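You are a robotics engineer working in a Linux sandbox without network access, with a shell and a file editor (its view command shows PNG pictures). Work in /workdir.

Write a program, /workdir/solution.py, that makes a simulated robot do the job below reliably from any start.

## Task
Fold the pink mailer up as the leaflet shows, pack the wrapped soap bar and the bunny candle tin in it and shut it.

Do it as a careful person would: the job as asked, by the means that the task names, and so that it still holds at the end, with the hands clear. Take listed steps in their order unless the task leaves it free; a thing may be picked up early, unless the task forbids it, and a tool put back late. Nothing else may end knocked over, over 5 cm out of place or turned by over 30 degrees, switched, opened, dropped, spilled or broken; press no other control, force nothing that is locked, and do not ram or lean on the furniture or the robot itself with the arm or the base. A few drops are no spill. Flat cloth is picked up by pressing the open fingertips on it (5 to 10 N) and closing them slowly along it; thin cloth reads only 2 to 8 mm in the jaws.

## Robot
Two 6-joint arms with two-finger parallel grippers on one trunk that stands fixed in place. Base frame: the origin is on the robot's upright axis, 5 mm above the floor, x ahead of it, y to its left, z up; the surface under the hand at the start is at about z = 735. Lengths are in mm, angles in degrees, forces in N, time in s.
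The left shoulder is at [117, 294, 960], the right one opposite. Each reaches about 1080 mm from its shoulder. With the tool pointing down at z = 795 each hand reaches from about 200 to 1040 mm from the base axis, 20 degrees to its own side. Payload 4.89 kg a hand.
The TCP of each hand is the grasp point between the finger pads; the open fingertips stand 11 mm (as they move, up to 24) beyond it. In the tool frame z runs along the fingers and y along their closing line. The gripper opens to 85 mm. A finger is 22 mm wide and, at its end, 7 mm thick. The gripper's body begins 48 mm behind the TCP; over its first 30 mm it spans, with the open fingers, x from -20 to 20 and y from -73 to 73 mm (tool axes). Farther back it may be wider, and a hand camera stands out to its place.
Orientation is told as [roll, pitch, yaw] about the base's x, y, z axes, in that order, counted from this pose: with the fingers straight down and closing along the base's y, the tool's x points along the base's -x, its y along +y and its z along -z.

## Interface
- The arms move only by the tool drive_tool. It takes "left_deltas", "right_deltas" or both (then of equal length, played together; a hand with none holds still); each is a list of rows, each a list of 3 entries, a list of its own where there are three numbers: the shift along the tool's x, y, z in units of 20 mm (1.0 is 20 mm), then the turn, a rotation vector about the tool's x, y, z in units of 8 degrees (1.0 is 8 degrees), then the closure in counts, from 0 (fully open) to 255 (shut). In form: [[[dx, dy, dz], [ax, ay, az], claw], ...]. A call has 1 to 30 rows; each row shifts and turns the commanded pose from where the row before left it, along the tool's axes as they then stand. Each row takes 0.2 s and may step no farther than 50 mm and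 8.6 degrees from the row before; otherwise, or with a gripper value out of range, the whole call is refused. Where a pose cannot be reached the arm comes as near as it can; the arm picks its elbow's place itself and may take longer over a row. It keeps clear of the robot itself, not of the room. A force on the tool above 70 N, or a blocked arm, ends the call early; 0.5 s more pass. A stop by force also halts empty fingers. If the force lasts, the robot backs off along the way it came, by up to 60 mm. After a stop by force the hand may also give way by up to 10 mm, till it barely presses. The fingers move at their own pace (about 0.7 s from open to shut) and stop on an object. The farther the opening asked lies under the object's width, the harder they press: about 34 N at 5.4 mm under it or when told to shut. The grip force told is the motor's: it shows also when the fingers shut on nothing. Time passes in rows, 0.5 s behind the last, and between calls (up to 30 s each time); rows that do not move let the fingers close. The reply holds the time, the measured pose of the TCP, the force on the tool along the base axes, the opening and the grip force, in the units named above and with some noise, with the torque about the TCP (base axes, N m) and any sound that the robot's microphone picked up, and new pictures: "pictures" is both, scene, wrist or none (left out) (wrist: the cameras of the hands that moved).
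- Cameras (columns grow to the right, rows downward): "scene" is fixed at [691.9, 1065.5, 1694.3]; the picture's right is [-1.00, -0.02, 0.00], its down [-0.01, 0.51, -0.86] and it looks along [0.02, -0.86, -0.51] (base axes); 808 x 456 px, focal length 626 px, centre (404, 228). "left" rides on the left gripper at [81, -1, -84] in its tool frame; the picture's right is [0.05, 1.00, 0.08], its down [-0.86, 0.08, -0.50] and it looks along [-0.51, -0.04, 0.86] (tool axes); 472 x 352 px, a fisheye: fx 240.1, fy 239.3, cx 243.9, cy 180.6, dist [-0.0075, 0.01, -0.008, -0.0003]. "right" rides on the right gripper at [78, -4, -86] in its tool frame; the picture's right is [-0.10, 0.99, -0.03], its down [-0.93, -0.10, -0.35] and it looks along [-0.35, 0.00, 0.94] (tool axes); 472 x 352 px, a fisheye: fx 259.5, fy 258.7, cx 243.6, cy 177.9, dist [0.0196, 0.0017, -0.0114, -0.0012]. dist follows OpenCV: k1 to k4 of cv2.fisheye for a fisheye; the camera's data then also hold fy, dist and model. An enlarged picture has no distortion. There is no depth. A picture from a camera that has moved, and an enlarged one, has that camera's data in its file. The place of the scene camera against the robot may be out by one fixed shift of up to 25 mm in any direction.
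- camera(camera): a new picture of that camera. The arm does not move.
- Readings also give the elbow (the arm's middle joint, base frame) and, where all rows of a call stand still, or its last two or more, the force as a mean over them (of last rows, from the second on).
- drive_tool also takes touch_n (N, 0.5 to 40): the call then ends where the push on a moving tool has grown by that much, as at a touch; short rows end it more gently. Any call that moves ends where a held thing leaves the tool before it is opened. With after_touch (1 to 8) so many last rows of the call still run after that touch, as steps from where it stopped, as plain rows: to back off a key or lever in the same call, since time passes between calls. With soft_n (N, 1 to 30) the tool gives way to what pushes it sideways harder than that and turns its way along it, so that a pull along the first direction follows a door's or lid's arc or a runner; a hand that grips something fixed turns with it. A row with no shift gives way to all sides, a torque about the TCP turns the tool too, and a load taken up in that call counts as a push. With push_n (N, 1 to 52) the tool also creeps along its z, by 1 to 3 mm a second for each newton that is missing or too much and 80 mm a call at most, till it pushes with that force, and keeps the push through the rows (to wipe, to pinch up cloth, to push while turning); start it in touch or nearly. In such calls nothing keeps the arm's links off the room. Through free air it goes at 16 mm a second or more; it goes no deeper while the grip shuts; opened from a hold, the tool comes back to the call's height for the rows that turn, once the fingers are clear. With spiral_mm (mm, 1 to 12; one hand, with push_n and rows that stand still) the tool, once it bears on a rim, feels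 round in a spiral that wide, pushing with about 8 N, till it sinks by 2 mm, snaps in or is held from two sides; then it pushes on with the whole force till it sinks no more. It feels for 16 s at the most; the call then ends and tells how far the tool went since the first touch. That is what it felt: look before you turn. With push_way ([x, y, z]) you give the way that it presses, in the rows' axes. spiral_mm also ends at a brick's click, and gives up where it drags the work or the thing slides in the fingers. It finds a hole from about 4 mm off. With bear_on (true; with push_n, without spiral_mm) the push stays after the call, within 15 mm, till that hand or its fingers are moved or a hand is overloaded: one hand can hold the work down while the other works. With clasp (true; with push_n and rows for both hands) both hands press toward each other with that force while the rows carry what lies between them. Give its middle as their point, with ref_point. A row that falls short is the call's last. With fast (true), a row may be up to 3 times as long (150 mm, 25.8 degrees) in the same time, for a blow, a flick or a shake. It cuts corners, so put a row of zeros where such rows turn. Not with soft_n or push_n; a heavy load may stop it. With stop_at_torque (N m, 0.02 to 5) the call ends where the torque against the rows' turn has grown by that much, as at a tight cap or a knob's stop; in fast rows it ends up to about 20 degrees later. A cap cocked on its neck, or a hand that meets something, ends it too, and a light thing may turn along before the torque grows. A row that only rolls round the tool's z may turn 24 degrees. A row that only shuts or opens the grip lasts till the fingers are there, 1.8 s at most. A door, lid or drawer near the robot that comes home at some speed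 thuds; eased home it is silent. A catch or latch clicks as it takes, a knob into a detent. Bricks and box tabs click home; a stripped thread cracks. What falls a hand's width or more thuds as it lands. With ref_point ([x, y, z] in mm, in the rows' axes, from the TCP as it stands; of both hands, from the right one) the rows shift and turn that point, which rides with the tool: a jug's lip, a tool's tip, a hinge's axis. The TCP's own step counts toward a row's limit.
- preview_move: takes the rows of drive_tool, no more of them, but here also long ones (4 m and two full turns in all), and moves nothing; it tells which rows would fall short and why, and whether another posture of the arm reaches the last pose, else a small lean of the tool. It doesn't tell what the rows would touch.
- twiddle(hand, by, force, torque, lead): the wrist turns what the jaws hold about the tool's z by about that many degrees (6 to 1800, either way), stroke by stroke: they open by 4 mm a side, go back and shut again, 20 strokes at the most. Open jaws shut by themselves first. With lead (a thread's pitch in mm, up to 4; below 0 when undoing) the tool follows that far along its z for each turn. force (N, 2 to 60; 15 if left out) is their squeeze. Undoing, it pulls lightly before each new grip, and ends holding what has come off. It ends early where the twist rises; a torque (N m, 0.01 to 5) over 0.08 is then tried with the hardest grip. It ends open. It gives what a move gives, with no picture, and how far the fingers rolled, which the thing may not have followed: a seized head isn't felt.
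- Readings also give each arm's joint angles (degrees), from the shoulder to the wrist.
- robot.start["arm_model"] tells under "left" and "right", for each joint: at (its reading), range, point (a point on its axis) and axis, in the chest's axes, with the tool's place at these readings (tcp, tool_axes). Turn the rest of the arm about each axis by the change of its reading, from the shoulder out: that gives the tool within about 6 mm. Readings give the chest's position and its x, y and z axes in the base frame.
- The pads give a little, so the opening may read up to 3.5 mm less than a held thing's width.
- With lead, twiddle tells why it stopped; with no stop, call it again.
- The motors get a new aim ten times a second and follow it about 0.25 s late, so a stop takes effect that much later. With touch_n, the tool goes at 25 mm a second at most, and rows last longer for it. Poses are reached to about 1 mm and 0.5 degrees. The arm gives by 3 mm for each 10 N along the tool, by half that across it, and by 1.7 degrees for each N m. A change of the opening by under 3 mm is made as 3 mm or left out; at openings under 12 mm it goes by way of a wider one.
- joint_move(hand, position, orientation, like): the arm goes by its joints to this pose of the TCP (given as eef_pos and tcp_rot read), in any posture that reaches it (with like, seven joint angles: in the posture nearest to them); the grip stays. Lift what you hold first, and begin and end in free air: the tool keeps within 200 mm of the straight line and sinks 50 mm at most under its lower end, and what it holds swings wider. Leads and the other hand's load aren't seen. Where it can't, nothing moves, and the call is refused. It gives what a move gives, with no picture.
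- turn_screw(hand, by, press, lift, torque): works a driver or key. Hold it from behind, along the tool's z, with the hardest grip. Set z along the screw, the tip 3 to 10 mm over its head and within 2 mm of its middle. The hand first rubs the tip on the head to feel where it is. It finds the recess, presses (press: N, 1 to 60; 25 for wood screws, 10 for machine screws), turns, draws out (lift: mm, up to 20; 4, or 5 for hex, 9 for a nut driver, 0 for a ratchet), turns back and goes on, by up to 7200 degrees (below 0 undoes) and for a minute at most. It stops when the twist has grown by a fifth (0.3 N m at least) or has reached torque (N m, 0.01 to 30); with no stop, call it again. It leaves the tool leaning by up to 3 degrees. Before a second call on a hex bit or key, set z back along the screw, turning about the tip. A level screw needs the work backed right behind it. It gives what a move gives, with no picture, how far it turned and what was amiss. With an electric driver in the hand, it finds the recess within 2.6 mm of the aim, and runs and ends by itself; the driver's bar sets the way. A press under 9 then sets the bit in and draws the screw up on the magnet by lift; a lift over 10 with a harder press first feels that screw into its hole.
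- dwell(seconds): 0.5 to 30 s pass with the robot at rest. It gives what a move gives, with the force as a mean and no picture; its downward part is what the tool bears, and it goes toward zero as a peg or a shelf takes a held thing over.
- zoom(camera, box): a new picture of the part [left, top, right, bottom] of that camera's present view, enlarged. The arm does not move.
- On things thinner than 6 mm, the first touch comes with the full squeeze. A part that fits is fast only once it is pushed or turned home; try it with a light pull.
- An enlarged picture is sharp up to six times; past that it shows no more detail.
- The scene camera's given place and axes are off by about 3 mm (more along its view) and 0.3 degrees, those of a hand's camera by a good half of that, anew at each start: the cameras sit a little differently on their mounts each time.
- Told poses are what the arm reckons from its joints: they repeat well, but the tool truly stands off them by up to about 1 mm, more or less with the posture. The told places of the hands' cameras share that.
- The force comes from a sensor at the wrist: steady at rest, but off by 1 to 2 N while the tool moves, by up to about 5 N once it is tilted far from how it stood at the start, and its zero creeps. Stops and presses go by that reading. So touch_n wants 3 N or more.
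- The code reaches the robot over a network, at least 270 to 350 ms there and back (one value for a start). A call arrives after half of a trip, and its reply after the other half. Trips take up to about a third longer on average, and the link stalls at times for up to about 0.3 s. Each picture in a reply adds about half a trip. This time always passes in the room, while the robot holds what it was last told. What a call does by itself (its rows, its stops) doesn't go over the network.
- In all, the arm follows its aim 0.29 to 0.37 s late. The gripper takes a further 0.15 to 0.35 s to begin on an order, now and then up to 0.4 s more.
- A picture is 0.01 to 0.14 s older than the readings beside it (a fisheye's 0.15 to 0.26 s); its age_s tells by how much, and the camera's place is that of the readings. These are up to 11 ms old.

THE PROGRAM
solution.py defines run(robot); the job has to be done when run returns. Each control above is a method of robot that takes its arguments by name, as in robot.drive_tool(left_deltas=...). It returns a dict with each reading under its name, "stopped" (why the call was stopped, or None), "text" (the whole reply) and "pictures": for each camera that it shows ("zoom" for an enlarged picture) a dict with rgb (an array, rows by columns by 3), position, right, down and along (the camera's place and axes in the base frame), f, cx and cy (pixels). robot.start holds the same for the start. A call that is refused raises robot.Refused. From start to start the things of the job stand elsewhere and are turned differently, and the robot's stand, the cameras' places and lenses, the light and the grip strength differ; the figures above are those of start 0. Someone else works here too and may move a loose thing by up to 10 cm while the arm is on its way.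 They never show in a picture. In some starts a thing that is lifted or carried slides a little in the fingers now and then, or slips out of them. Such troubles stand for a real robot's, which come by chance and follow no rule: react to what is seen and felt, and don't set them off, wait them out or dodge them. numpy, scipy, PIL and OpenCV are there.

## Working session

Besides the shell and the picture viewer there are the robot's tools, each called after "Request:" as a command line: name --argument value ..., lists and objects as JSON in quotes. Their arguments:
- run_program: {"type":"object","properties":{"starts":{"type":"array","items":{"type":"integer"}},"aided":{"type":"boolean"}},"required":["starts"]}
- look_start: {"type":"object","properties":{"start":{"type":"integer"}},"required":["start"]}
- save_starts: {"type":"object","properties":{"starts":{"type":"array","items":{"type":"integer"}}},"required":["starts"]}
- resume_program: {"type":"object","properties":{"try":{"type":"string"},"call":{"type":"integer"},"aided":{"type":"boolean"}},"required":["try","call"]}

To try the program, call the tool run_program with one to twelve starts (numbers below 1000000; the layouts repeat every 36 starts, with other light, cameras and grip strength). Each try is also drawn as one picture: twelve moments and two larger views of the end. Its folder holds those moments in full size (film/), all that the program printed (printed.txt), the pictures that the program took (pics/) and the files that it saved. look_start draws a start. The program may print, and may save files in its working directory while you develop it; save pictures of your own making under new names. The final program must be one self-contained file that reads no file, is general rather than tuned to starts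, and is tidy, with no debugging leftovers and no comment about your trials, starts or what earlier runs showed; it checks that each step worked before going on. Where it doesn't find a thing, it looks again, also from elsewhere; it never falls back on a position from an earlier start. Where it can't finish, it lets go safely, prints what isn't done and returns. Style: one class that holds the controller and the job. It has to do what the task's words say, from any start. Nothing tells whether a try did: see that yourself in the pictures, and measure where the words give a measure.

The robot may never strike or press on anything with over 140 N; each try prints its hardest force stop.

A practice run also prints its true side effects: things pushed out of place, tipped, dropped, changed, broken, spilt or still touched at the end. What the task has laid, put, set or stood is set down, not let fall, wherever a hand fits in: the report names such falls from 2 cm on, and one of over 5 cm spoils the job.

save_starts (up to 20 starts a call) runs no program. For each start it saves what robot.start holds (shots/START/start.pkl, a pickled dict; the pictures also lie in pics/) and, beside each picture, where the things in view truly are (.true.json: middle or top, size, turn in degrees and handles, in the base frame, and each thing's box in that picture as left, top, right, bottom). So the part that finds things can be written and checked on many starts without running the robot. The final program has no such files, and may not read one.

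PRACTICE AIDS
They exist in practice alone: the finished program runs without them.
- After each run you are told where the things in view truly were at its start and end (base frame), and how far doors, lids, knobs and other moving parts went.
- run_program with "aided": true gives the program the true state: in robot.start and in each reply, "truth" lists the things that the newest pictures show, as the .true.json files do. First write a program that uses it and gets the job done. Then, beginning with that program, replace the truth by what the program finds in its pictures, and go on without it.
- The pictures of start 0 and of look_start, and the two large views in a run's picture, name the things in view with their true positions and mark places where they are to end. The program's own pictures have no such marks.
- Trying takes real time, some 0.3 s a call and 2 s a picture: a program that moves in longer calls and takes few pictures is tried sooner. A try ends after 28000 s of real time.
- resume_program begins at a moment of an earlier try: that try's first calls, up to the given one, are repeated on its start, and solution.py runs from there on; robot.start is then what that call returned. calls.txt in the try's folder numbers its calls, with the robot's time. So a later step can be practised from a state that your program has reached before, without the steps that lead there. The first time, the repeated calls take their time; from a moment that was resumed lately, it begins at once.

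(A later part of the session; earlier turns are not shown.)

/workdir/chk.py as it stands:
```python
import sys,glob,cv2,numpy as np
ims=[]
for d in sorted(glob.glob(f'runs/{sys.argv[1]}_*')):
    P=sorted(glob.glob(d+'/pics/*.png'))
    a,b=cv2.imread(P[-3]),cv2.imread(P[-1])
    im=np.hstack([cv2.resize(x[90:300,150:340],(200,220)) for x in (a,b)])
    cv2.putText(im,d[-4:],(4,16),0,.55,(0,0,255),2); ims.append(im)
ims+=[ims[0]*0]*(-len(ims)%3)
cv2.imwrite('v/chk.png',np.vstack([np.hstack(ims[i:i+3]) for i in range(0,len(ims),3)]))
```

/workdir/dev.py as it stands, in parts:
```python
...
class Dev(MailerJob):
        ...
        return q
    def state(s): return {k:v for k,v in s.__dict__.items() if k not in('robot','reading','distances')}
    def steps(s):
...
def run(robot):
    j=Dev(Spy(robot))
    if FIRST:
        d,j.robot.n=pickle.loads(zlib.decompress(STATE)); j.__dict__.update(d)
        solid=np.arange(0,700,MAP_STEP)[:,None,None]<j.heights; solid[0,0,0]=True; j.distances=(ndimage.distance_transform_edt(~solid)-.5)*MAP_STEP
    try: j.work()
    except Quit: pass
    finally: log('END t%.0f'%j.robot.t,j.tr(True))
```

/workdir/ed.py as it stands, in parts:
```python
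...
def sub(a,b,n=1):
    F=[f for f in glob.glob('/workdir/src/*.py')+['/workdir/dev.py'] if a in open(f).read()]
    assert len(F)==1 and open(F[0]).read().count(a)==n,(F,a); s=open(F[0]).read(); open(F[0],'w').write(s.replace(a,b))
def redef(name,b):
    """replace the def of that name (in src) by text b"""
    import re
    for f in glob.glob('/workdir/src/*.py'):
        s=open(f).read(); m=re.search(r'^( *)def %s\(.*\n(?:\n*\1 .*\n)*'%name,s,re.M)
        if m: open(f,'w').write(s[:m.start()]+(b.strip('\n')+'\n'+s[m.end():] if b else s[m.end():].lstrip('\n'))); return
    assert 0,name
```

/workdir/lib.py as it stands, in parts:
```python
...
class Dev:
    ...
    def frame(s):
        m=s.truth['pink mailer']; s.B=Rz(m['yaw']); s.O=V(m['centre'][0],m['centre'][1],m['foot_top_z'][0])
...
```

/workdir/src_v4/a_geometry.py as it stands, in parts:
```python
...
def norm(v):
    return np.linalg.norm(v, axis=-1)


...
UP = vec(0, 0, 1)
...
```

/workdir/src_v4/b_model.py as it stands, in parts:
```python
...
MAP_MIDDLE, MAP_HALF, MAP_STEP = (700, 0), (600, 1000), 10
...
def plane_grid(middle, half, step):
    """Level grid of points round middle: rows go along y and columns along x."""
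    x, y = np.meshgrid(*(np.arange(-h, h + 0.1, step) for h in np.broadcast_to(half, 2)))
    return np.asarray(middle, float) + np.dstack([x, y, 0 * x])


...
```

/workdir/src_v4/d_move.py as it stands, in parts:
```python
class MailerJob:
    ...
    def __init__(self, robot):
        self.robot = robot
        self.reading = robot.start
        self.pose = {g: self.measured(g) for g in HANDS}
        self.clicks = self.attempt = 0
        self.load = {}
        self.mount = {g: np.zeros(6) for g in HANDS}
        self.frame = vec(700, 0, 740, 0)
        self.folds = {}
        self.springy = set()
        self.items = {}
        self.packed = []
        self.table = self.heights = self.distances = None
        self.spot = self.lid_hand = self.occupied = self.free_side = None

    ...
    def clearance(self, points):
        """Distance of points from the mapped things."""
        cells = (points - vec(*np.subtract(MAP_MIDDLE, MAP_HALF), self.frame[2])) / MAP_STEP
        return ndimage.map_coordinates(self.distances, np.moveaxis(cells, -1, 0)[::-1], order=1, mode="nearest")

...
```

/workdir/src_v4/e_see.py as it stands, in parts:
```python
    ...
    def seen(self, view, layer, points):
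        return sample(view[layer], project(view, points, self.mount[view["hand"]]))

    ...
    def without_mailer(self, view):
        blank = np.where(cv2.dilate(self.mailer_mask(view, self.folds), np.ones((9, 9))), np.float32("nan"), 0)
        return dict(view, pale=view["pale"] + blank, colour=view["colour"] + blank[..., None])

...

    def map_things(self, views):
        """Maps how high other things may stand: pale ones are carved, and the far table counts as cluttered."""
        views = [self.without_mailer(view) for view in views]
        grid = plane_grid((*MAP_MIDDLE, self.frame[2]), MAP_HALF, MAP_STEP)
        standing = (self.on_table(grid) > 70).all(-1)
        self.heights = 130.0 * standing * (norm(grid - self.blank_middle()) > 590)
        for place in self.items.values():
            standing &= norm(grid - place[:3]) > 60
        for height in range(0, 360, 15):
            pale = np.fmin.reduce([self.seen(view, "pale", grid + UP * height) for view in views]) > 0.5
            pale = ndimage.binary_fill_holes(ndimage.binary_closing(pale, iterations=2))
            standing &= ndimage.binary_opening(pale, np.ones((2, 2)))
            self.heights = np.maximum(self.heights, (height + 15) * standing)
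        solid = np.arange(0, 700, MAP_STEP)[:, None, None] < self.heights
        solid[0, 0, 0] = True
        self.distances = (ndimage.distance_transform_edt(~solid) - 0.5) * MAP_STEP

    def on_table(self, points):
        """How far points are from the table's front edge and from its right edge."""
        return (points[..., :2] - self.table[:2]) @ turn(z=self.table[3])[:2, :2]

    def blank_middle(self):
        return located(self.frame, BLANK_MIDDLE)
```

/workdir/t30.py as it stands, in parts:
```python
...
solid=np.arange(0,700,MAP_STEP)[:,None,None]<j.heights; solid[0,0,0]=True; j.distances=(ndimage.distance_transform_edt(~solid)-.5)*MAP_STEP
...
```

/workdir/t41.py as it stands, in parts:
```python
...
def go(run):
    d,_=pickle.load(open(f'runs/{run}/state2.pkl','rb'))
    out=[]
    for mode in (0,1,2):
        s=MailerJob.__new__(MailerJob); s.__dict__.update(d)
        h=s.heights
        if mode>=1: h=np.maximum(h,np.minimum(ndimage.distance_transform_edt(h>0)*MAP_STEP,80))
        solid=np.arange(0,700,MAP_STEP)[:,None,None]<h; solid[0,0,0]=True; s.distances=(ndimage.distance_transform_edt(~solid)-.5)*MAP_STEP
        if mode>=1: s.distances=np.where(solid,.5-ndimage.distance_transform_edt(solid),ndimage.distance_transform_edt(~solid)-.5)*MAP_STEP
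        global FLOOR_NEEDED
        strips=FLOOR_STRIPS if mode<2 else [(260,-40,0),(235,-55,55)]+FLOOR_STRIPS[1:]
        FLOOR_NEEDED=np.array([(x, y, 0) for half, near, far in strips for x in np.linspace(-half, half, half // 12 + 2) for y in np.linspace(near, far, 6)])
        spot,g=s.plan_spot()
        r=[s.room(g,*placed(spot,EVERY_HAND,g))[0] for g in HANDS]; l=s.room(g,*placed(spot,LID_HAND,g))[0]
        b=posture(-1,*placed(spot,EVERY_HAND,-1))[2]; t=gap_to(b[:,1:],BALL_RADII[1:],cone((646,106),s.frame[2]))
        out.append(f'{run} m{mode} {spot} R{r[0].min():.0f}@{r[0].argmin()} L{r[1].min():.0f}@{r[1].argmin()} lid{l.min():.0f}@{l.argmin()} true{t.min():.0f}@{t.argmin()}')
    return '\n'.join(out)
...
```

```bash
cd /workdir && python3 - <<'E'
from ed import *
sub('''        solid = np.arange(0, 700, MAP_STEP)[:, None, None] < self.heights
        solid[0, 0, 0] = True
        self.distances = (ndimage.distance_transform_edt(~solid) - 0.5) * MAP_STEP
''','''        mounds = np.minimum(ndimage.distance_transform_edt(self.heights > 0) * MAP_STEP, 80)
        self.heights = np.maximum(self.heights, mounds)
        self.distances = signed_distances(self.heights)
''',1)
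E
sed -n 175,260p src/a_geometry.py; sed -n 1,400p src/b_model.py
```

```text
    """How far the fingertips stand beyond the TCP."""
    return np.sqrt(57.2 ** 2 - (opening / 2 - 5.5) ** 2) - 33


def touching(point, way, R, opening=0, fingers=(-1, 1)):
    """Pose in which the part of the fingertips that leads along way is at point."""
    corners = np.array([(sx * x, sy * (opening / 2 + y), tip_length(opening) - z)
                        for sx in (-1, 1) for sy in fingers
                        for x, y, z in ((11, 0, 0), (11, 6.3, 0), (7.5, 12, 6))]) @ R.T
    lead = corners @ way
    weight = np.exp((lead - lead.max()) / 1.5)
    middle = weight @ corners / weight.sum()
    return point - middle - way * (lead.max() - middle @ way), R, opening


def tip_at(point, R, edge=0):
    """Pose with the middle of the shut fingertips, or their edge toward +-x of the tool, at point."""
    return vec(*point) - R @ vec(11 * edge, 0, 24), R, 0


# ---------------------------------------------------------------- the mailer

CARD = 2.8
HALF_WIDTH, HALF_DEPTH, WALL, LID = 93.2, 51.5, 63.0, 99.5
BLANK_MIDDLE = vec(0, 50, 0)
ITEMS = {"tin": (52, 52, 18), "soap": (81, 51, 21)}  # length, width, height
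MAP_MIDDLE, MAP_HALF, MAP_STEP = (700, 0), (600, 1000), 10


def make_panels():
    """name: (parent, point on the hinge, hinge axis, outline in the flat blank)."""
    def whole(half):
        return np.array(half + [(-x, y) for x, y in half[::-1]], float)

    panels = {
        "base": (None, None, None, whole([(93.2, -51.5), (93.2, 51.5)])),
        "front": ("base", (0, -51.5), (-1, 0), whole([(5, -105), (10.5, -114.3), (90.6, -114.3), (90.6, -51.5)])),
        "back": ("base", (0, 51.5), (1, 0), whole([(90.6, 51.5), (90.6, 114.5)])),
        "lid": ("back", (0, 114.5), (1, 0), whole([(82.6, 114.5), (82.6, 214)])),
        "tuck": ("lid", (0, 214), (1, 0),
                 whole([(77.5, 214), (77.5, 249), (75.8, 257.2), (71, 264.4), (64, 269.1), (55.5, 270.8)]))}
    ear = np.array([(89.9, 54.8), (133.5, 54.8), (137.4, 58.7), (137.4, 96.5), (112.5, 111), (89.9, 112.5)])
    for g in HANDS:
        for name, parent, hinge, outline in (
                ("front ear", "front", 89.9, ear * (1, -1)),
                ("back ear", "back", 89.9, ear),
                ("outer", "base", 93.2, [(93.2, -53), (156.3, -53), (156.3, 53), (93.2, 53)]),
                ("rim", ("outer", g), 156.3, [(156.3, -48.8), (163.2, -48.5), (163.2, 48.5), (156.3, 48.8)]),
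                ("inner", ("rim", g), 163.2, [(163.2, -48.5), (224, -45.7), (224, -9.5), (227, -8), (227, 8),
                                              (224, 9.5), (224, 45.7), (163.2, 48.5)]),
                ("wing", "lid", 82, [(82, 117.3), (91, 118.3), (100, 122), (109, 128), (118, 136), (127, 147),
                                     (136, 159.3), (136, 188.5), (82, 207.7)])):
            panels[name, g] = (parent, (g * hinge, 0), (0, -g), np.array(outline) * (g, 1))
    return panels


PANELS = make_panels()


def make_edge_samples():
    """Points along both faces' outlines: their panel's index, their place and the outline's direction."""
    samples = []
    for index, (_, _, _, outline) in enumerate(PANELS.values()):
        for a, b in zip(outline, np.roll(outline, -1, 0)):
            n = int(norm(b - a) / 6)
            samples += [(index, *(a + (b - a) * (i + 0.5) / n), z, *((b - a) / norm(b - a)), 0)
                        for i in range(n) for z in (-CARD / 2, CARD / 2)]
    samples = np.array(samples)
    return samples[:, 0].astype(int), samples[:, 1:4], samples[:, 4:]


EDGE_PANEL, EDGE_POINT, EDGE_WAY = make_edge_samples()


def panel_frames(frame, folds):
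    """name: (rotation, shift) that take a flat panel to its place, for these fold angles."""
    frames = {"base": (turn(z=frame[3]), frame[:3] + UP * CARD / 2)}
    for name, (parent, hinge, axis, _) in PANELS.items():
        if parent:
            R, t = frames[parent]
            Q, h = turn(*(vec(*axis) * folds.get(name, 0))), vec(*hinge, 0)
            frames[name] = (R @ Q, t + R @ (h - Q @ h))
    return frames


def folded(frame, folds, panel, points):
    """Places of points of the flat blank that lie on the panels with these indices."""
    R, t = (np.array(part)[panel] for part in zip(*panel_frames(frame, folds).values()))
    return np.einsum("nij,nj->ni", R, points) + t


def silhouette(frame, folds, to_pixels, shape):
    """Mask of the mailer in a picture of this shape."""
    mask = np.zeros(shape[:2], np.uint8)
    for name, (R, t) in panel_frames(frame, folds).items():
        corners = PANELS[name][3]
        steps = np.linspace(0, 1, 4, endpoint=False)[:, None]
        ring = (corners[:, None] + steps * (np.roll(corners, -1, 0) - corners)[:, None]).reshape(-1, 2)
        for z in np.linspace(-CARD / 2, CARD / 2, 4):
            pixels = to_pixels(ring @ R[:, :2].T + t + z * R[:, 2])
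            cv2.fillPoly(mask, [np.round(pixels * 16).astype(np.int32)], 1, shift=4)
    return mask


# ---------------------------------------------------------------- pictures

def project(view, points, mount=np.zeros(6)):
    """Pixels of base-frame points; mount corrects the camera's place and turn, in the tool's axes."""
    axes = turn(*view["tool"] @ mount[3:]) @ np.column_stack([view["right"], view["down"], view["along"]])
    x, y, z = np.moveaxis((points - view["position"] - view["tool"] @ mount[:3]) @ axes, -1, 0)
    if view.get("model") == "fisheye":
        r = np.hypot(x, y) + 1e-9
        angle = np.minimum(np.arctan2(r, z), 1.4)
        scale = angle * np.polyval([*view["dist"][::-1], 1], angle ** 2) / r
    else:
        scale = 1 / np.maximum(z, 1)
    return np.stack([view["cx"] + view["f"] * scale * x,
                     view["cy"] + view.get("fy", view["f"]) * scale * y], -1)


def sample(image, pixels):
    """Values of a float image at an array (rows, columns, 2) of pixels; NaN outside it."""
    return cv2.remap(image, pixels.astype(np.float32), None, cv2.INTER_LINEAR, borderValue=(np.nan,) * 4)


def make_view(picture, g, pose, other_arm, table):
    """Adds layers to a hand's picture; they are NaN on the robot.

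    colour: log colours. pale: 0 on wood, 1 on white things and on lit card.
    card: like pale, but 1 on card in the shade too, and NaN on the room's floor in front of the table.
    Two more have no NaN. white: higher on white things than on card. cut: high on the card's thin white edges.
    """
    rgb = cv2.GaussianBlur(picture["rgb"].astype(np.float32), (0, 0), 0.7)
    black = (rgb[..., 0] < 0.33 * np.percentile(rgb[..., 0], 70)) & (rgb[..., 0] < 1.5 * rgb[..., 1] + 8)
    hidden = ndimage.binary_opening(black, np.ones((4, 4))).astype(np.uint8)
    p, R, opening = pose
    view = dict(picture, hand=g, tool=R)
    for side in (-1, 1):
        finger = np.array([(x, side * (opening / 2 + y), tip_length(opening) - z)
                           for x in (-12, 12) for y, z in ((-1, -1), (9, -1), (14, 7), (32, 50), (-1, 50))])
        cv2.fillConvexPoly(hidden, cv2.convexHull(project(view, p + finger @ R.T).astype(np.int32)), 1)
    for ball, radius in zip(other_arm, BALL_RADII):
        sight = ball - view["position"]
        if sight @ view["along"] > 0.3 * norm(sight):
            cv2.circle(hidden, project(view, ball).astype(int).tolist(), int(view["f"] * radius / norm(sight)), 1, -1)
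    colour = np.log(rgb + 6)
    view["white"] = 1.2 * colour[..., 1] - colour[..., 0]
    colour[ndimage.binary_dilation(hidden, iterations=4)] = np.nan
    red, yellow = colour[..., 0] - colour[..., 1], colour[..., 1] - colour[..., 2]
    white = min(np.nanpercentile(yellow, 2), 0.08)
    wood = np.median(np.append(yellow[yellow > white + 0.13], white + 0.25))
    pale = ((wood - yellow) / (wood - white)).astype(np.float32)
    dark = np.median(np.append(colour[pale < 0.3, 1], 5)) - colour[..., 1]
    reddest_wood = np.percentile(np.append(red[(pale < 0.3) & (dark < 0.35)], 0.3), 90)
    pink = red - 0.95 * reddest_wood - 0.545 * yellow + 0.375 * wood - 0.25 * np.maximum(dark - 1, 0) + 0.012
    card = np.maximum(pale, np.minimum(pink / 0.12, 1).astype(np.float32))
    if table is not None:
        ring = [(min(5, 1500 * cos(a)), 500 + 1500 * sin(a), 0) for a in range(0, 360, 2)]
        cv2.fillPoly(card, [project(view, located(table, ring)).astype(np.int32)], np.nan)
    return dict(view, colour=colour, pale=pale, card=card,
                cut=np.clip(5 * ndimage.black_tophat(np.nan_to_num(red), 9) - 0.15, 0, 0.6))


def plane_grid(middle, half, step):
    """Level grid of points round middle: rows go along y and columns along x."""
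    x, y = np.meshgrid(*(np.arange(-h, h + 0.1, step) for h in np.broadcast_to(half, 2)))
    return np.asarray(middle, float) + np.dstack([x, y, 0 * x])


def mean_of_known(layers, fill):
    """Mean over the first axis of what is not NaN."""
    count = np.isfinite(layers).sum(0)
    return np.where(count, np.nansum(layers, 0) / np.maximum(count, 1), fill).astype(np.float32)


def match_edges(view, mount, frame, folds, reach):
    """Pairs the mailer's predicted outline with the card's edge in the picture, up to reach mm away.

    Returns the indices of the edge samples that found a partner, the partners' pixels, the outward
    normals scaled to mm a pixel, and how many samples should have been in sight.
    """
    points = folded(frame, folds, EDGE_PANEL, EDGE_POINT)
    pixels = project(view, points, mount)
    way = project(view, folded(frame, folds, EDGE_PANEL, EDGE_POINT + EDGE_WAY), mount) - pixels
    normal = way[:, ::-1] * (1, -1) / (norm(way)[:, None] + 1e-9)
    mask = silhouette(frame, folds, lambda q: 4 * project(view, q, mount), 4 * np.array(view["pale"].shape))
    cover = sample(mask.astype(np.float32), 4 * (pixels[:, None] + vec(-4, -0.5, 0.5, 4)[:, None] * normal[:, None]))
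    ahead = (cover[:, 2] + cover[:, 3] < 0.5) & (cover[:, 0] > 0.5)
    behind = (cover[:, 0] + cover[:, 1] < 0.5) & (cover[:, 3] > 0.5)
    normal[behind] *= -1
    index = np.flatnonzero(ahead | behind)
    if not len(index):
        return index, pixels[:0], normal[:0], 0
    pixels, normal = pixels[index], normal[index]
    scale = norm(points[index] - view["position"]) / view["f"]
    along = np.arange(-40, 40.1, 0.5)
    profile = sample(view["card"], pixels[:, None] + along[:, None] * normal[:, None])
    kernel = np.r_[np.ones(7), 0, -np.ones(7)] / 7
    step = ndimage.correlate1d(np.clip(profile, -0.1, 1.1), kernel, axis=1)
    in_sight = np.isfinite(step[:, len(along) // 2])
    away = np.abs(along) * scale[:, None] / (reach + 1.5 * scale[:, None])
    step = np.nan_to_num(step) * (away < 1) * (1 - 0.3 * away)
    best = np.clip(step.argmax(1), 8, len(along) - 9)
    found = in_sight & (step.max(1) > 0.25)
    near = np.take_along_axis(profile, best[:, None] + np.arange(-8, 9), 1)
    inside, outside = near[:, :4].mean(1, keepdims=True), near[:, -4:].mean(1, keepdims=True)
    share = np.clip((near[:, 4:-4] - outside) / np.maximum(inside - outside, 0.1), 0.15, 0.85)
    offset = along[best] + (share - 0.5).sum(1) * 0.5 / 0.7
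    found &= np.isfinite(offset)
    partners = pixels + offset[:, None] * normal
    return index[found], partners[found], (normal * scale[:, None])[found], in_sight.sum()


def sharp_steps(layer):
    """What is left of a layer above each row's ground level when gentle slopes, such as glare, are taken out."""
    slope = np.gradient(cv2.GaussianBlur(layer, (0, 0), 1), axis=1)
    steps = np.cumsum(np.where(np.abs(slope) > 0.01, slope, 0), 1)
    return steps - np.percentile(steps, 10, axis=1, keepdims=True)


def edge_field(colours, step):
    """For a grid of log colours: vectors toward the whiter side, about 1 long at sharp edges and short elsewhere."""
    white = cv2.GaussianBlur(colours @ np.float32([-1, 1, 0.6]), (3, 3), 1)
    slope = np.dstack(np.gradient(white, step)[::-1])
    return slope / np.hypot(norm(slope), 0.012)[..., None]


def item_outlines(name, guesses):
    """Points and inward normals round an item's top, for rows of (x, y, yaw, length, width)."""
    points = normals = np.array([(cos(a), sin(a)) for a in np.arange(3.75, 360, 7.5)])
    sizes = guesses[:, None, [3, 3]]
    if name == "soap":
        points = points / np.abs(points).max(1, keepdims=True)
        normals, sizes = np.trunc(points), guesses[:, None, 3:]
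    c, s = cos(guesses[:, 2]), sin(guesses[:, 2])
    spin = np.moveaxis([[c, s], [-s, c]], -1, 0)
    return guesses[:, None, :2] + points * sizes / 2 @ spin, -normals @ spin


def match_item(name, field, grid):
    """The best fit of an item's outline to the edge field of a level grid, as (agreement, x, y, yaw)."""
    step, size = grid[0, 1, 0] - grid[0, 0, 0], vec(*ITEMS[name][:2])
    inflow = -np.gradient(field[..., 0], axis=1) - np.gradient(field[..., 1], axis=0)
    reach = round(54 / step)
    yaws = range(0, 180, 10) if name == "soap" else [0]
    shapes = np.array([(0, 0, yaw, *scale * size) for yaw in yaws for scale in (0.92, 1, 1.08)])
    rings = np.int32(16 * (item_outlines(name, shapes - (0, 0, 0, step, step))[0] / step + reach))
    rough = np.array([cv2.filter2D(inflow, -1, cv2.fillPoly(np.zeros((2 * reach + 1,) * 2), [ring], 1, shift=4))
                      for ring in rings])
    best = rough.max(0)
    peaks = best * (best == ndimage.maximum_filter(best, round(20 / step)))
    nudges = vec(0.6, 0.6, 1, 1, 1) * list(product((0, -1, 1), repeat=5))
    fits = []
    for rank, (row, column) in enumerate(zip(*np.unravel_index(np.argsort(-peaks, None)[:6], peaks.shape))):
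        guess = vec(*grid[row, column, :2], *shapes[rough[:, row, column].argmax(), 2:])
        for stride in (3, 3, 1.5, 1.5, 0.7):
            guesses = guess + stride * nudges
            guesses[:, 3:] = np.clip(guesses[:, 3:], 0.86 * size, 1.14 * size)
            points, normals = item_outlines(name, guesses)
            inward = (sample(field, (points - grid[0, 0, :2]) / step) * normals).sum(-1)
            agreement = (np.fmax(inward, 0) ** 3).mean(1)
            guess = guesses[agreement.argmax()]
        fits.append((agreement.max() - 0.03 * rank, *guess[:3]))
    return max(fits)
```

```bash
cd /workdir && export OMP_NUM_THREADS=1 OPENBLAS_NUM_THREADS=1; python3 - <<'E'
from ed import *
redef('map_things','''    def map_things(self, views):
        """Maps how high other things may stand: pale ones are carved, and the far table counts as cluttered."""
        views = [self.without_mailer(view) for view in views]
        grid = plane_grid((*MAP_MIDDLE, self.frame[2]), MAP_HALF, MAP_STEP)
        standing = (self.on_table(grid) > 70).all(-1)
        heights = 130.0 * standing * (norm(grid - self.blank_middle()) > 590)
        for place in self.items.values():
            standing &= norm(grid - place[:3]) > 60
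        for height in range(0, 360, 15):
            pale = np.fmin.reduce([self.seen(view, "pale", grid + UP * height) for view in views]) > 0.5
            pale = ndimage.binary_fill_holes(ndimage.binary_closing(pale, iterations=2))
            standing &= ndimage.binary_opening(pale, np.ones((2, 2)))
            heights = np.maximum(heights, (height + 15) * standing)
        mounds = np.minimum(ndimage.distance_transform_edt(heights > 0) * MAP_STEP, 80)
        solid = np.arange(0, 700, MAP_STEP)[:, None, None] < np.maximum(heights, mounds)
        solid[0, 0, 0] = True
        outside, inside = ndimage.distance_transform_edt(~solid), ndimage.distance_transform_edt(solid)
        self.distances = np.where(solid, 0.5 - inside, outside - 0.5) * MAP_STEP
''')
sub("self.table = self.heights = self.distances = None","self.table = self.distances = None",1)
sub('"""Distance of points from the mapped things."""','"""Distance of points from the mapped things, below zero inside them."""',1)
s=open('dev.py').read()
s=s.replace("def state(s): return {k:v for k,v in s.__dict__.items() if k not in('robot','reading','distances')}","def state(s): return dict({k:v for k,v in s.__dict__.items() if k not in('robot','reading','distances')},heights=None if s.distances is None else (s.distances<0).sum(0)*MAP_STEP)")
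s=s.replace("j.distances=(ndimage.distance_transform_edt(~solid)-.5)*MAP_STEP","j.distances=np.where(solid,.5-ndimage.distance_transform_edt(solid),ndimage.distance_transform_edt(~solid)-.5)*MAP_STEP")
open('dev.py','w').write(s)
E
grep -n "heights" src/*.py | head -20; grep -n -A3 "self.distances = np.where" src/e_see.py
sed -i 's/for mode in (0,1,2)/for mode in (0,1)/' t41.py
python3 t41.py $(grep -H "  spot" runs/0[5-7]*/log.txt | sed -E 's/runs\/([0-9]+_start([0-9]+))\/log.txt: *spot/\2 \1/' | awk '{r[$1]=$0} END{for(k in r) print r[k]}' | sort -k3,3n | awk '$1%36!=29{print $2}' | head -20) | sed 's/ true.*//' | paste - - | awk '{print}' | cut -c1-190
```

```text
src/d_move.py:184:        heights = balls[..., 2] - self.frame[2]
src/d_move.py:188:        from_table = (heights - BALL_RADII)[:, 1:].min(1)
src/e_see.py:184:        heights = 130.0 * standing * (norm(grid - self.blank_middle()) > 590)
src/e_see.py:191:            heights = np.maximum(heights, (height + 15) * standing)
src/e_see.py:192:        mounds = np.minimum(ndimage.distance_transform_edt(heights > 0) * MAP_STEP, 80)
src/e_see.py:193:        solid = np.arange(0, 700, MAP_STEP)[:, None, None] < np.maximum(heights, mounds)
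196:        self.distances = np.where(solid, 0.5 - inside, outside - 0.5) * MAP_STEP
197-
198-    def on_table(self, points):
199-        """How far points are from the table's front edge and from its right edge."""
053_start226 m0 [ 536. -203.  743.  -86.] R37@17 L16@13 lid31@0	053_start226 m1 [ 536. -203.  743.  -86.] R37@17 L16@13 lid31@0
053_start235 m0 [ 571. -209.  745. -106.] R56@16 L17@10 lid19@0	053_start235 m1 [ 571. -209.  745. -106.] R56@16 L17@10 lid19@0
057_start294 m0 [ 481. -107.  732. -102.] R11@17 L8@7 lid12@0	057_start294 m1 [ 481. -107.  732. -102.] R11@17 L8@7 lid12@0
059_start303 m0 [505.  47. 730. -94.] R58@16 L9@13 lid24@0	059_start303 m1 [505.  47. 730. -94.] R58@16 L9@13 lid24@0
053_start220 m0 [478.  -2. 728. -74.] R24@16 L16@12 lid27@1	053_start220 m1 [478.  -2. 728. -74.] R24@16 L16@12 lid27@1
053_start247 m0 [602. -93. 746. -94.] R36@16 L29@6 lid31@1	053_start247 m1 [602. -93. 746. -94.] R36@16 L29@6 lid31@1
054_start254 m0 [ 478. -100.  739.  -98.] R14@17 L32@13 lid18@0	054_start254 m1 [ 478. -100.  739.  -98.] R14@17 L32@13 lid18@0
073_start1122 m0 [ 492. -117.  731. -106.] R15@9 L16@7 lid8@0	073_start1122 m1 [ 492. -117.  731. -106.] R15@9 L16@7 lid8@0
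054_start271 m0 [ 558. -200.  744. -106.] R46@9 L16@10 lid41@0	054_start271 m1 [ 558. -200.  744. -106.] R46@9 L16@10 lid41@0
073_start1117 m0 [614. 177. 737. -74.] R18@1 L26@12 lid25@1	073_start1117 m1 [614. 177. 737. -74.] R18@1 L26@12 lid25@1
057_start291 m0 [471.   4. 737. -86.] R38@17 L18@10 lid33@1	057_start291 m1 [471.   4. 737. -86.] R38@17 L18@10 lid33@1
076_start253 m0 [608. 179. 742. -74.] R18@1 L48@12 lid31@1	076_start253 m1 [608. 179. 742. -74.] R18@1 L48@12 lid31@1
061_start1018 m0 [ 540. -202.  748.  -86.] R42@17 L19@13 lid27@0	061_start1018 m1 [ 540. -202.  748.  -86.] R42@17 L19@13 lid27@0
076_start1135 m0 [ 557. -207.  749. -106.] R42@16 L21@10 lid30@1	076_start1135 m1 [ 557. -207.  749. -106.] R42@16 L21@10 lid30@1
054_start262 m0 [ 543. -195.  745.  -86.] R47@17 L18@16 lid34@0	054_start262 m1 [ 543. -195.  745.  -86.] R47@17 L18@16 lid34@0
054_start284 m0 [ 598.  -74.  745. -106.] R47@16 L26@10 lid28@1	054_start284 m1 [ 598.  -74.  745. -106.] R47@16 L26@10 lid28@1
057_start300 m0 [ 549.    8.  743. -102.] R63@16 L26@6 lid34@1	057_start300 m1 [ 549.    8.  743. -102.] R63@16 L26@6 lid34@1
059_start311 m0 [ 525. -137.  735.  -98.] R43@16 L27@10 lid39@1	059_start311 m1 [ 525. -137.  735.  -98.] R43@16 L27@10 lid39@1
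053_start216 m0 [ 552. -212.  738. -102.] R37@17 L33@1 lid52@0	053_start216 m1 [ 552. -212.  738. -102.] R37@17 L33@1 lid52@0
076_start1128 m0 [504.  -5. 750. -86.] R63@16 L29@10 lid54@1	076_start1128 m1 [504.  -5. 750. -86.] R63@16 L29@10 lid54@1
```

```bash
cd /workdir && python3 chk.py 078; ./mk final; cp solution.py final_v5.py; rm -rf src_v5; cp -r src src_v5
```

```text
(no output)
```

View /workdir/v/chk.png

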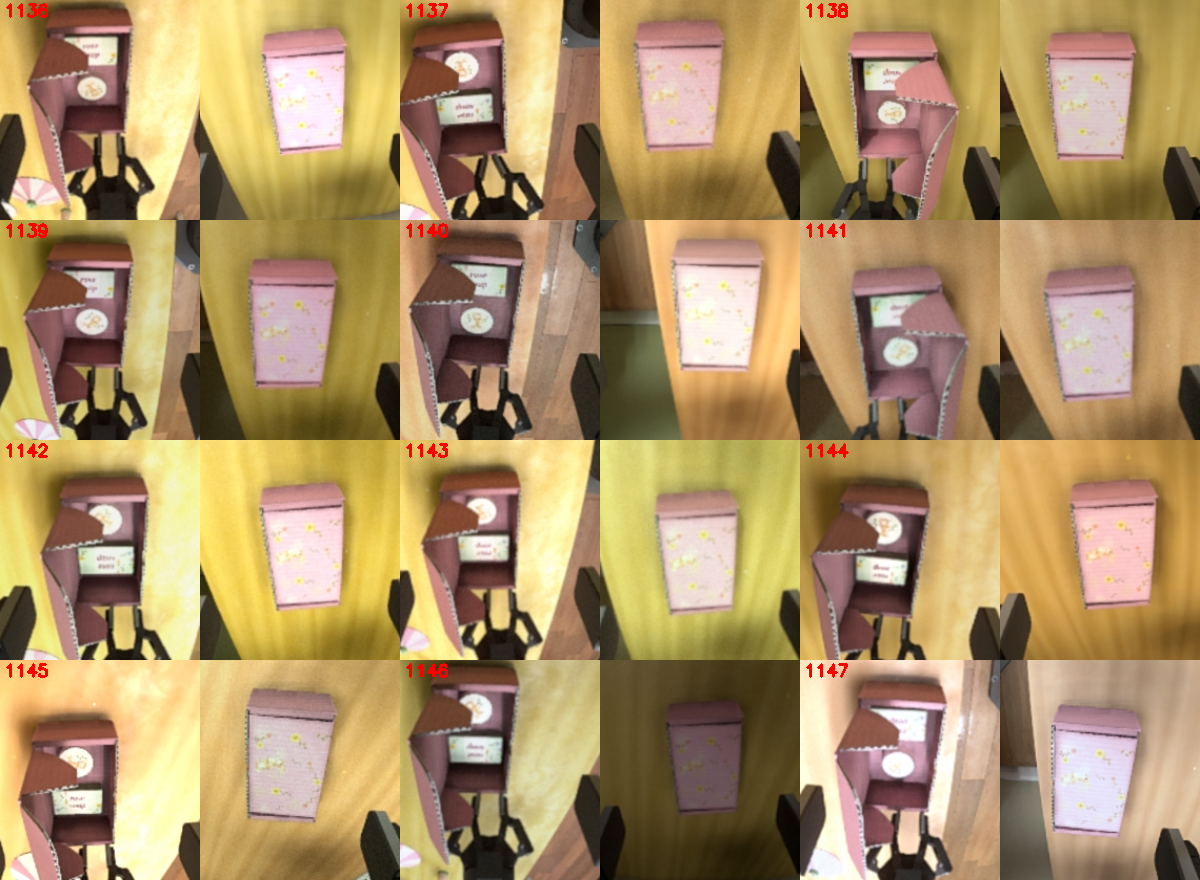

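Request:
run_program --starts '[1181,1217,1253,1148,1149,1150,1151,1152,1153,1154,1155,1156]'

```text
start 1181: the program ran to its end; ended at 573 s after 213 calls; force stops 0; side effects: none; picture: runs/080_start1181/film.png
truly, at the start (base frame, mm): pink mailer middle [504.0, -307.0, 747.0], turned -158.0 degrees; wrapped soap bar middle [804.0, -122.0, 757.0], turned 91.0 degrees; pink mailer inside top [506.0, -311.0, 749.0], turned -158.0 degrees; bunny candle tin middle [394.0, -602.0, 755.0], turned 154.0 degrees; pink mailer right lid wing middle [469.0, -499.0, 747.0], turned to 0.0 degrees (shut 90.0, open 0.0); pink mailer tuck flap middle [596.0, -531.0, 747.0], turned to -0.0 degrees (shut 90.0, open 0.0); pink mailer left front ear middle [577.0, -189.0, 747.0], turned to -0.0 degrees (shut 90.0, open 0.0); pink mailer lid middle [566.0, -459.0, 747.0], turned to -0.0 degrees (shut 90.0, open 0.0); pink mailer right back ear middle [431.0, -425.0, 747.0], turned to 0.0 degrees (shut 90.0, open 0.0); pink mailer front wall middle [473.0, -230.0, 747.0], turned to 0.0 degrees (shut 90.0, open 0.0); pink mailer back wall middle [535.0, -384.0, 747.0], turned to -0.0 degrees (shut 90.0, open 0.0); striped carousel roof middle [646.0, 106.0, 772.0], turned -83.0 degrees; pink mailer left outer wall middle [620.0, -260.0, 747.0], turned to -0.0 degrees (shut 90.0, open 0.0); pink mailer left wall top middle [652.0, -246.0, 747.0], turned to -0.0 degrees (shut 90.0, open 0.0); pink mailer left inner wall middle [683.0, -234.0, 747.0], turned to -0.0 degrees (shut 90.0, open 0.0); pink mailer left lid wing middle [663.0, -419.0, 747.0], turned to 0.0 degrees (shut 90.0, open 0.0)
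truly, at the end (base frame, mm): pink mailer middle [503.0, -216.0, 747.0], turned -102.0 degrees; wrapped soap bar middle [796.0, -70.0, 757.0], turned 108.0 degrees; pink mailer inside top [507.0, -217.0, 749.0], turned -102.0 degrees; bunny candle tin middle [394.0, -602.0, 755.0], turned 154.0 degrees; pink mailer left lid wing middle [598.0, -129.0, 858.0], turned to 0.2 degrees (shut 90.0, open 0.0); pink mailer tuck flap middle [578.0, -232.0, 932.0], turned to 33.8 degrees (shut 90.0, open 0.0); pink mailer right front ear middle [421.0, -313.0, 777.0], turned to -12.4 degrees (shut 90.0, open 0.0); pink mailer right lid wing middle [556.0, -334.0, 858.0], turned to 0.1 degrees (shut 90.0, open 0.0); pink mailer left front ear middle [466.0, -94.0, 777.0], turned to -12.4 degrees (shut 90.0, open 0.0); pink mailer left back ear middle [588.0, -119.0, 776.0], turned to -13.8 degrees (shut 90.0, open 0.0); pink mailer left inner wall middle [542.0, -26.0, 747.0], turned to 0.6 degrees (shut 90.0, open 0.0); pink mailer lid middle [577.0, -231.0, 858.0], turned to 0.0 degrees (shut 90.0, open 0.0); pink mailer left wall top middle [535.0, -60.0, 747.0], turned to -0.6 degrees (shut 90.0, open 0.0); pink mailer left outer wall middle [528.0, -94.0, 747.0], turned to 0.1 degrees (shut 90.0, open 0.0); pink mailer front wall middle [448.0, -205.0, 778.0], turned to 82.1 degrees (shut 90.0, open 0.0); pink mailer right back ear middle [520.0, -310.0, 782.0], turned to 92.8 degrees (shut 90.0, open 0.0)
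truly, parts that move: pink mailer right lid wing turns from 90 (shut) to 0 (open) degrees: 0 at the start, 0 to 0.1 on the way, 0.1 at the end; pink mailer tuck flap turns from 90 (shut) to 0 (open) degrees: -0 at the start, -0 to 71.4 on the way, 33.8 at the end; pink mailer left front ear turns from 90 (shut) to 0 (open) degrees: -0 at the start, -29.2 to -0 on the way, -12.4 at the end; pink mailer lid turns from 90 (shut) to 0 (open) degrees: -0 at the start, -0 to 10.5 on the way, 0 at the end; pink mailer right back ear turns from 90 (shut) to 0 (open) degrees: 0 at the start, -32 to 156.9 on the way, 92.8 at the end; pink mailer front wall turns from 90 (shut) to 0 (open) degrees: 0 at the start, 0 to 149.1 on the way, 82.1 at the end; pink mailer back wall turns from 90 (shut) to 0 (open) degrees: -0 at the start, -0 to 149.6 on the way, 77.4 at the end; pink mailer left outer wall turns from 90 (shut) to 0 (open) degrees: -0 at the start, -0 to 0.8 on the way, 0.1 at the end
Could not fold the right ears in: a move was stopped (out of reach).
Could not fold the right ears in: a move was stopped (out of reach).
Could not fold the right ears in: a move was stopped (out of reach).
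Could not fold the right ears in: a move was stopped (out of reach).
Could not fold the right ears in: a move was stopped (out of reach).
Could not fold the right ears in: a move was stopped (out of reach).
Not done: fold the right ears in, fold the left ears in, roll the right side wall in, roll the left side wall in, pack the soap, make room for the tin, pack the tin, fold the lid's right wing, fold the lid's left wing, shut the lid.

start 1217: the program ran to its end; ended at 863 s after 325 calls; force stops 0; side effects: none; picture: runs/080_start1217/film.png
truly, at the start (base frame, mm): pink mailer middle [504.0, -307.0, 747.0], turned -158.0 degrees; wrapped soap bar middle [804.0, -122.0, 757.0], turned 91.0 degrees; pink mailer inside top [506.0, -311.0, 749.0], turned -158.0 degrees; bunny candle tin middle [394.0, -602.0, 755.0], turned 154.0 degrees; striped carousel roof middle [646.0, 106.0, 772.0], turned -83.0 degrees; pink mailer left front ear middle [577.0, -189.0, 747.0], turned to -0.0 degrees (shut 90.0, open 0.0); pink mailer front wall middle [473.0, -230.0, 747.0], turned to 0.0 degrees (shut 90.0, open 0.0); pink mailer right back ear middle [431.0, -425.0, 747.0], turned to 0.0 degrees (shut 90.0, open 0.0); pink mailer right lid wing middle [469.0, -499.0, 747.0], turned to 0.0 degrees (shut 90.0, open 0.0); pink mailer right inner wall middle [325.0, -380.0, 747.0], turned to -0.0 degrees (shut 90.0, open 0.0); pink mailer left wall top middle [652.0, -246.0, 747.0], turned to -0.0 degrees (shut 90.0, open 0.0); pink mailer left outer wall middle [620.0, -260.0, 747.0], turned to -0.0 degrees (shut 90.0, open 0.0); pink mailer left inner wall middle [683.0, -234.0, 747.0], turned to -0.0 degrees (shut 90.0, open 0.0); pink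 mailer right wall top middle [356.0, -367.0, 747.0], turned to -0.0 degrees (shut 90.0, open 0.0); flowered carousel column middle [568.0, 278.0, 805.0], turned -102.0 degrees; pink mailer right outer wall middle [388.0, -354.0, 747.0], turned to -0.0 degrees (shut 90.0, open 0.0)
truly, at the end (base frame, mm): pink mailer right wall top middle [479.0, -295.0, 810.0], turned to 92.8 degrees (shut 90.0, open 0.0); pink mailer left wall top middle [519.0, -119.0, 810.0], turned to 93.5 degrees (shut 90.0, open 0.0); pink mailer right lid wing middle [483.0, -286.0, 785.0], turned to 92.5 degrees (shut 90.0, open 0.0); pink mailer left lid wing middle [519.0, -129.0, 785.0], turned to 92.6 degrees (shut 90.0, open 0.0); pink mailer right outer wall middle [479.0, -298.0, 779.0], turned to 89.6 degrees (shut 90.0, open 0.0); pink mailer right inner wall middle [480.0, -291.0, 779.0], turned to 86.5 degrees (shut 90.0, open 0.0); pink mailer left outer wall middle [520.0, -116.0, 779.0], turned to 89.6 degrees (shut 90.0, open 0.0); pink mailer left inner wall middle [518.0, -123.0, 779.0], turned to 85.8 degrees (shut 90.0, open 0.0); pink mailer lid middle [500.0, -207.0, 808.0], turned to 91.4 degrees (shut 90.0, open 0.0); pink mailer front wall middle [449.0, -196.0, 779.0], turned to 89.3 degrees (shut 90.0, open 0.0); pink mailer back wall middle [549.0, -218.0, 779.0], turned to 91.0 degrees (shut 90.0, open 0.0); striped carousel roof middle [646.0, 106.0, 772.0], turned -83.0 degrees; flowered carousel column middle [568.0, 278.0, 805.0], turned -102.0 degrees
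truly, parts that move: pink mailer left front ear turns from 90 (shut) to 0 (open) degrees: -0 at the start, -15.9 to 160.1 on the way, 89.4 at the end; pink mailer front wall turns from 90 (shut) to 0 (open) degrees: 0 at the start, 0 to 145.1 on the way, 89.3 at the end; pink mailer right back ear turns from 90 (shut) to 0 (open) degrees: 0 at the start, -16.6 to 154.3 on the way, 89.5 at the end; pink mailer right lid wing turns from 90 (shut) to 0 (open) degrees: 0 at the start, -0.4 to 162.7 on the way, 92.5 at the end; pink mailer right inner wall turns from 90 (shut) to 0 (open) degrees: -0 at the start, -0 to 129.3 on the way, 86.5 at the end; pink mailer left wall top turns from 90 (shut) to 0 (open) degrees: -0 at the start, -0.8 to 94.7 on the way, 93.5 at the end; pink mailer left outer wall turns from 90 (shut) to 0 (open) degrees: -0 at the start, -0.2 to 90.5 on the way, 89.6 at the end; pink mailer left inner wall turns from 90 (shut) to 0 (open) degrees: -0 at the start, -0 to 131.2 on the way, 85.8 at the end
Could not pack the tin: the tin is not in the jaws.
The mailer is packed and shut.

start 1253: the program ran to its end; ended at 596 s after 213 calls; force stops 0; side effects: none; picture: runs/080_start1253/film.png
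truly, at the start (base frame, mm): pink mailer middle [504.0, -307.0, 747.0], turned -158.0 degrees; wrapped soap bar middle [804.0, -122.0, 757.0], turned 91.0 degrees; pink mailer inside top [506.0, -311.0, 749.0], turned -158.0 degrees; bunny candle tin middle [394.0, -602.0, 755.0], turned 154.0 degrees; pink mailer tuck flap middle [596.0, -531.0, 747.0], turned to -0.0 degrees (shut 90.0, open 0.0); pink mailer right lid wing middle [469.0, -499.0, 747.0], turned to 0.0 degrees (shut 90.0, open 0.0); pink mailer lid middle [566.0, -459.0, 747.0], turned to -0.0 degrees (shut 90.0, open 0.0); pink mailer right back ear middle [431.0, -425.0, 747.0], turned to 0.0 degrees (shut 90.0, open 0.0); pink mailer back wall middle [535.0, -384.0, 747.0], turned to -0.0 degrees (shut 90.0, open 0.0); pink mailer left lid wing middle [663.0, -419.0, 747.0], turned to 0.0 degrees (shut 90.0, open 0.0); striped carousel roof middle [646.0, 106.0, 772.0], turned -83.0 degrees; pink mailer left front ear middle [577.0, -189.0, 747.0], turned to -0.0 degrees (shut 90.0, open 0.0); pink mailer left back ear middle [639.0, -340.0, 747.0], turned to 0.0 degrees (shut 90.0, open 0.0); pink mailer right outer wall middle [388.0, -354.0, 747.0], turned to -0.0 degrees (shut 90.0, open 0.0); pink mailer front wall middle [473.0, -230.0, 747.0], turned to 0.0 degrees (shut 90.0, open 0.0); pink mailer right wall top middle [356.0, -367.0, 747.0], turned to -0.0 degrees (shut 90.0, open 0.0)
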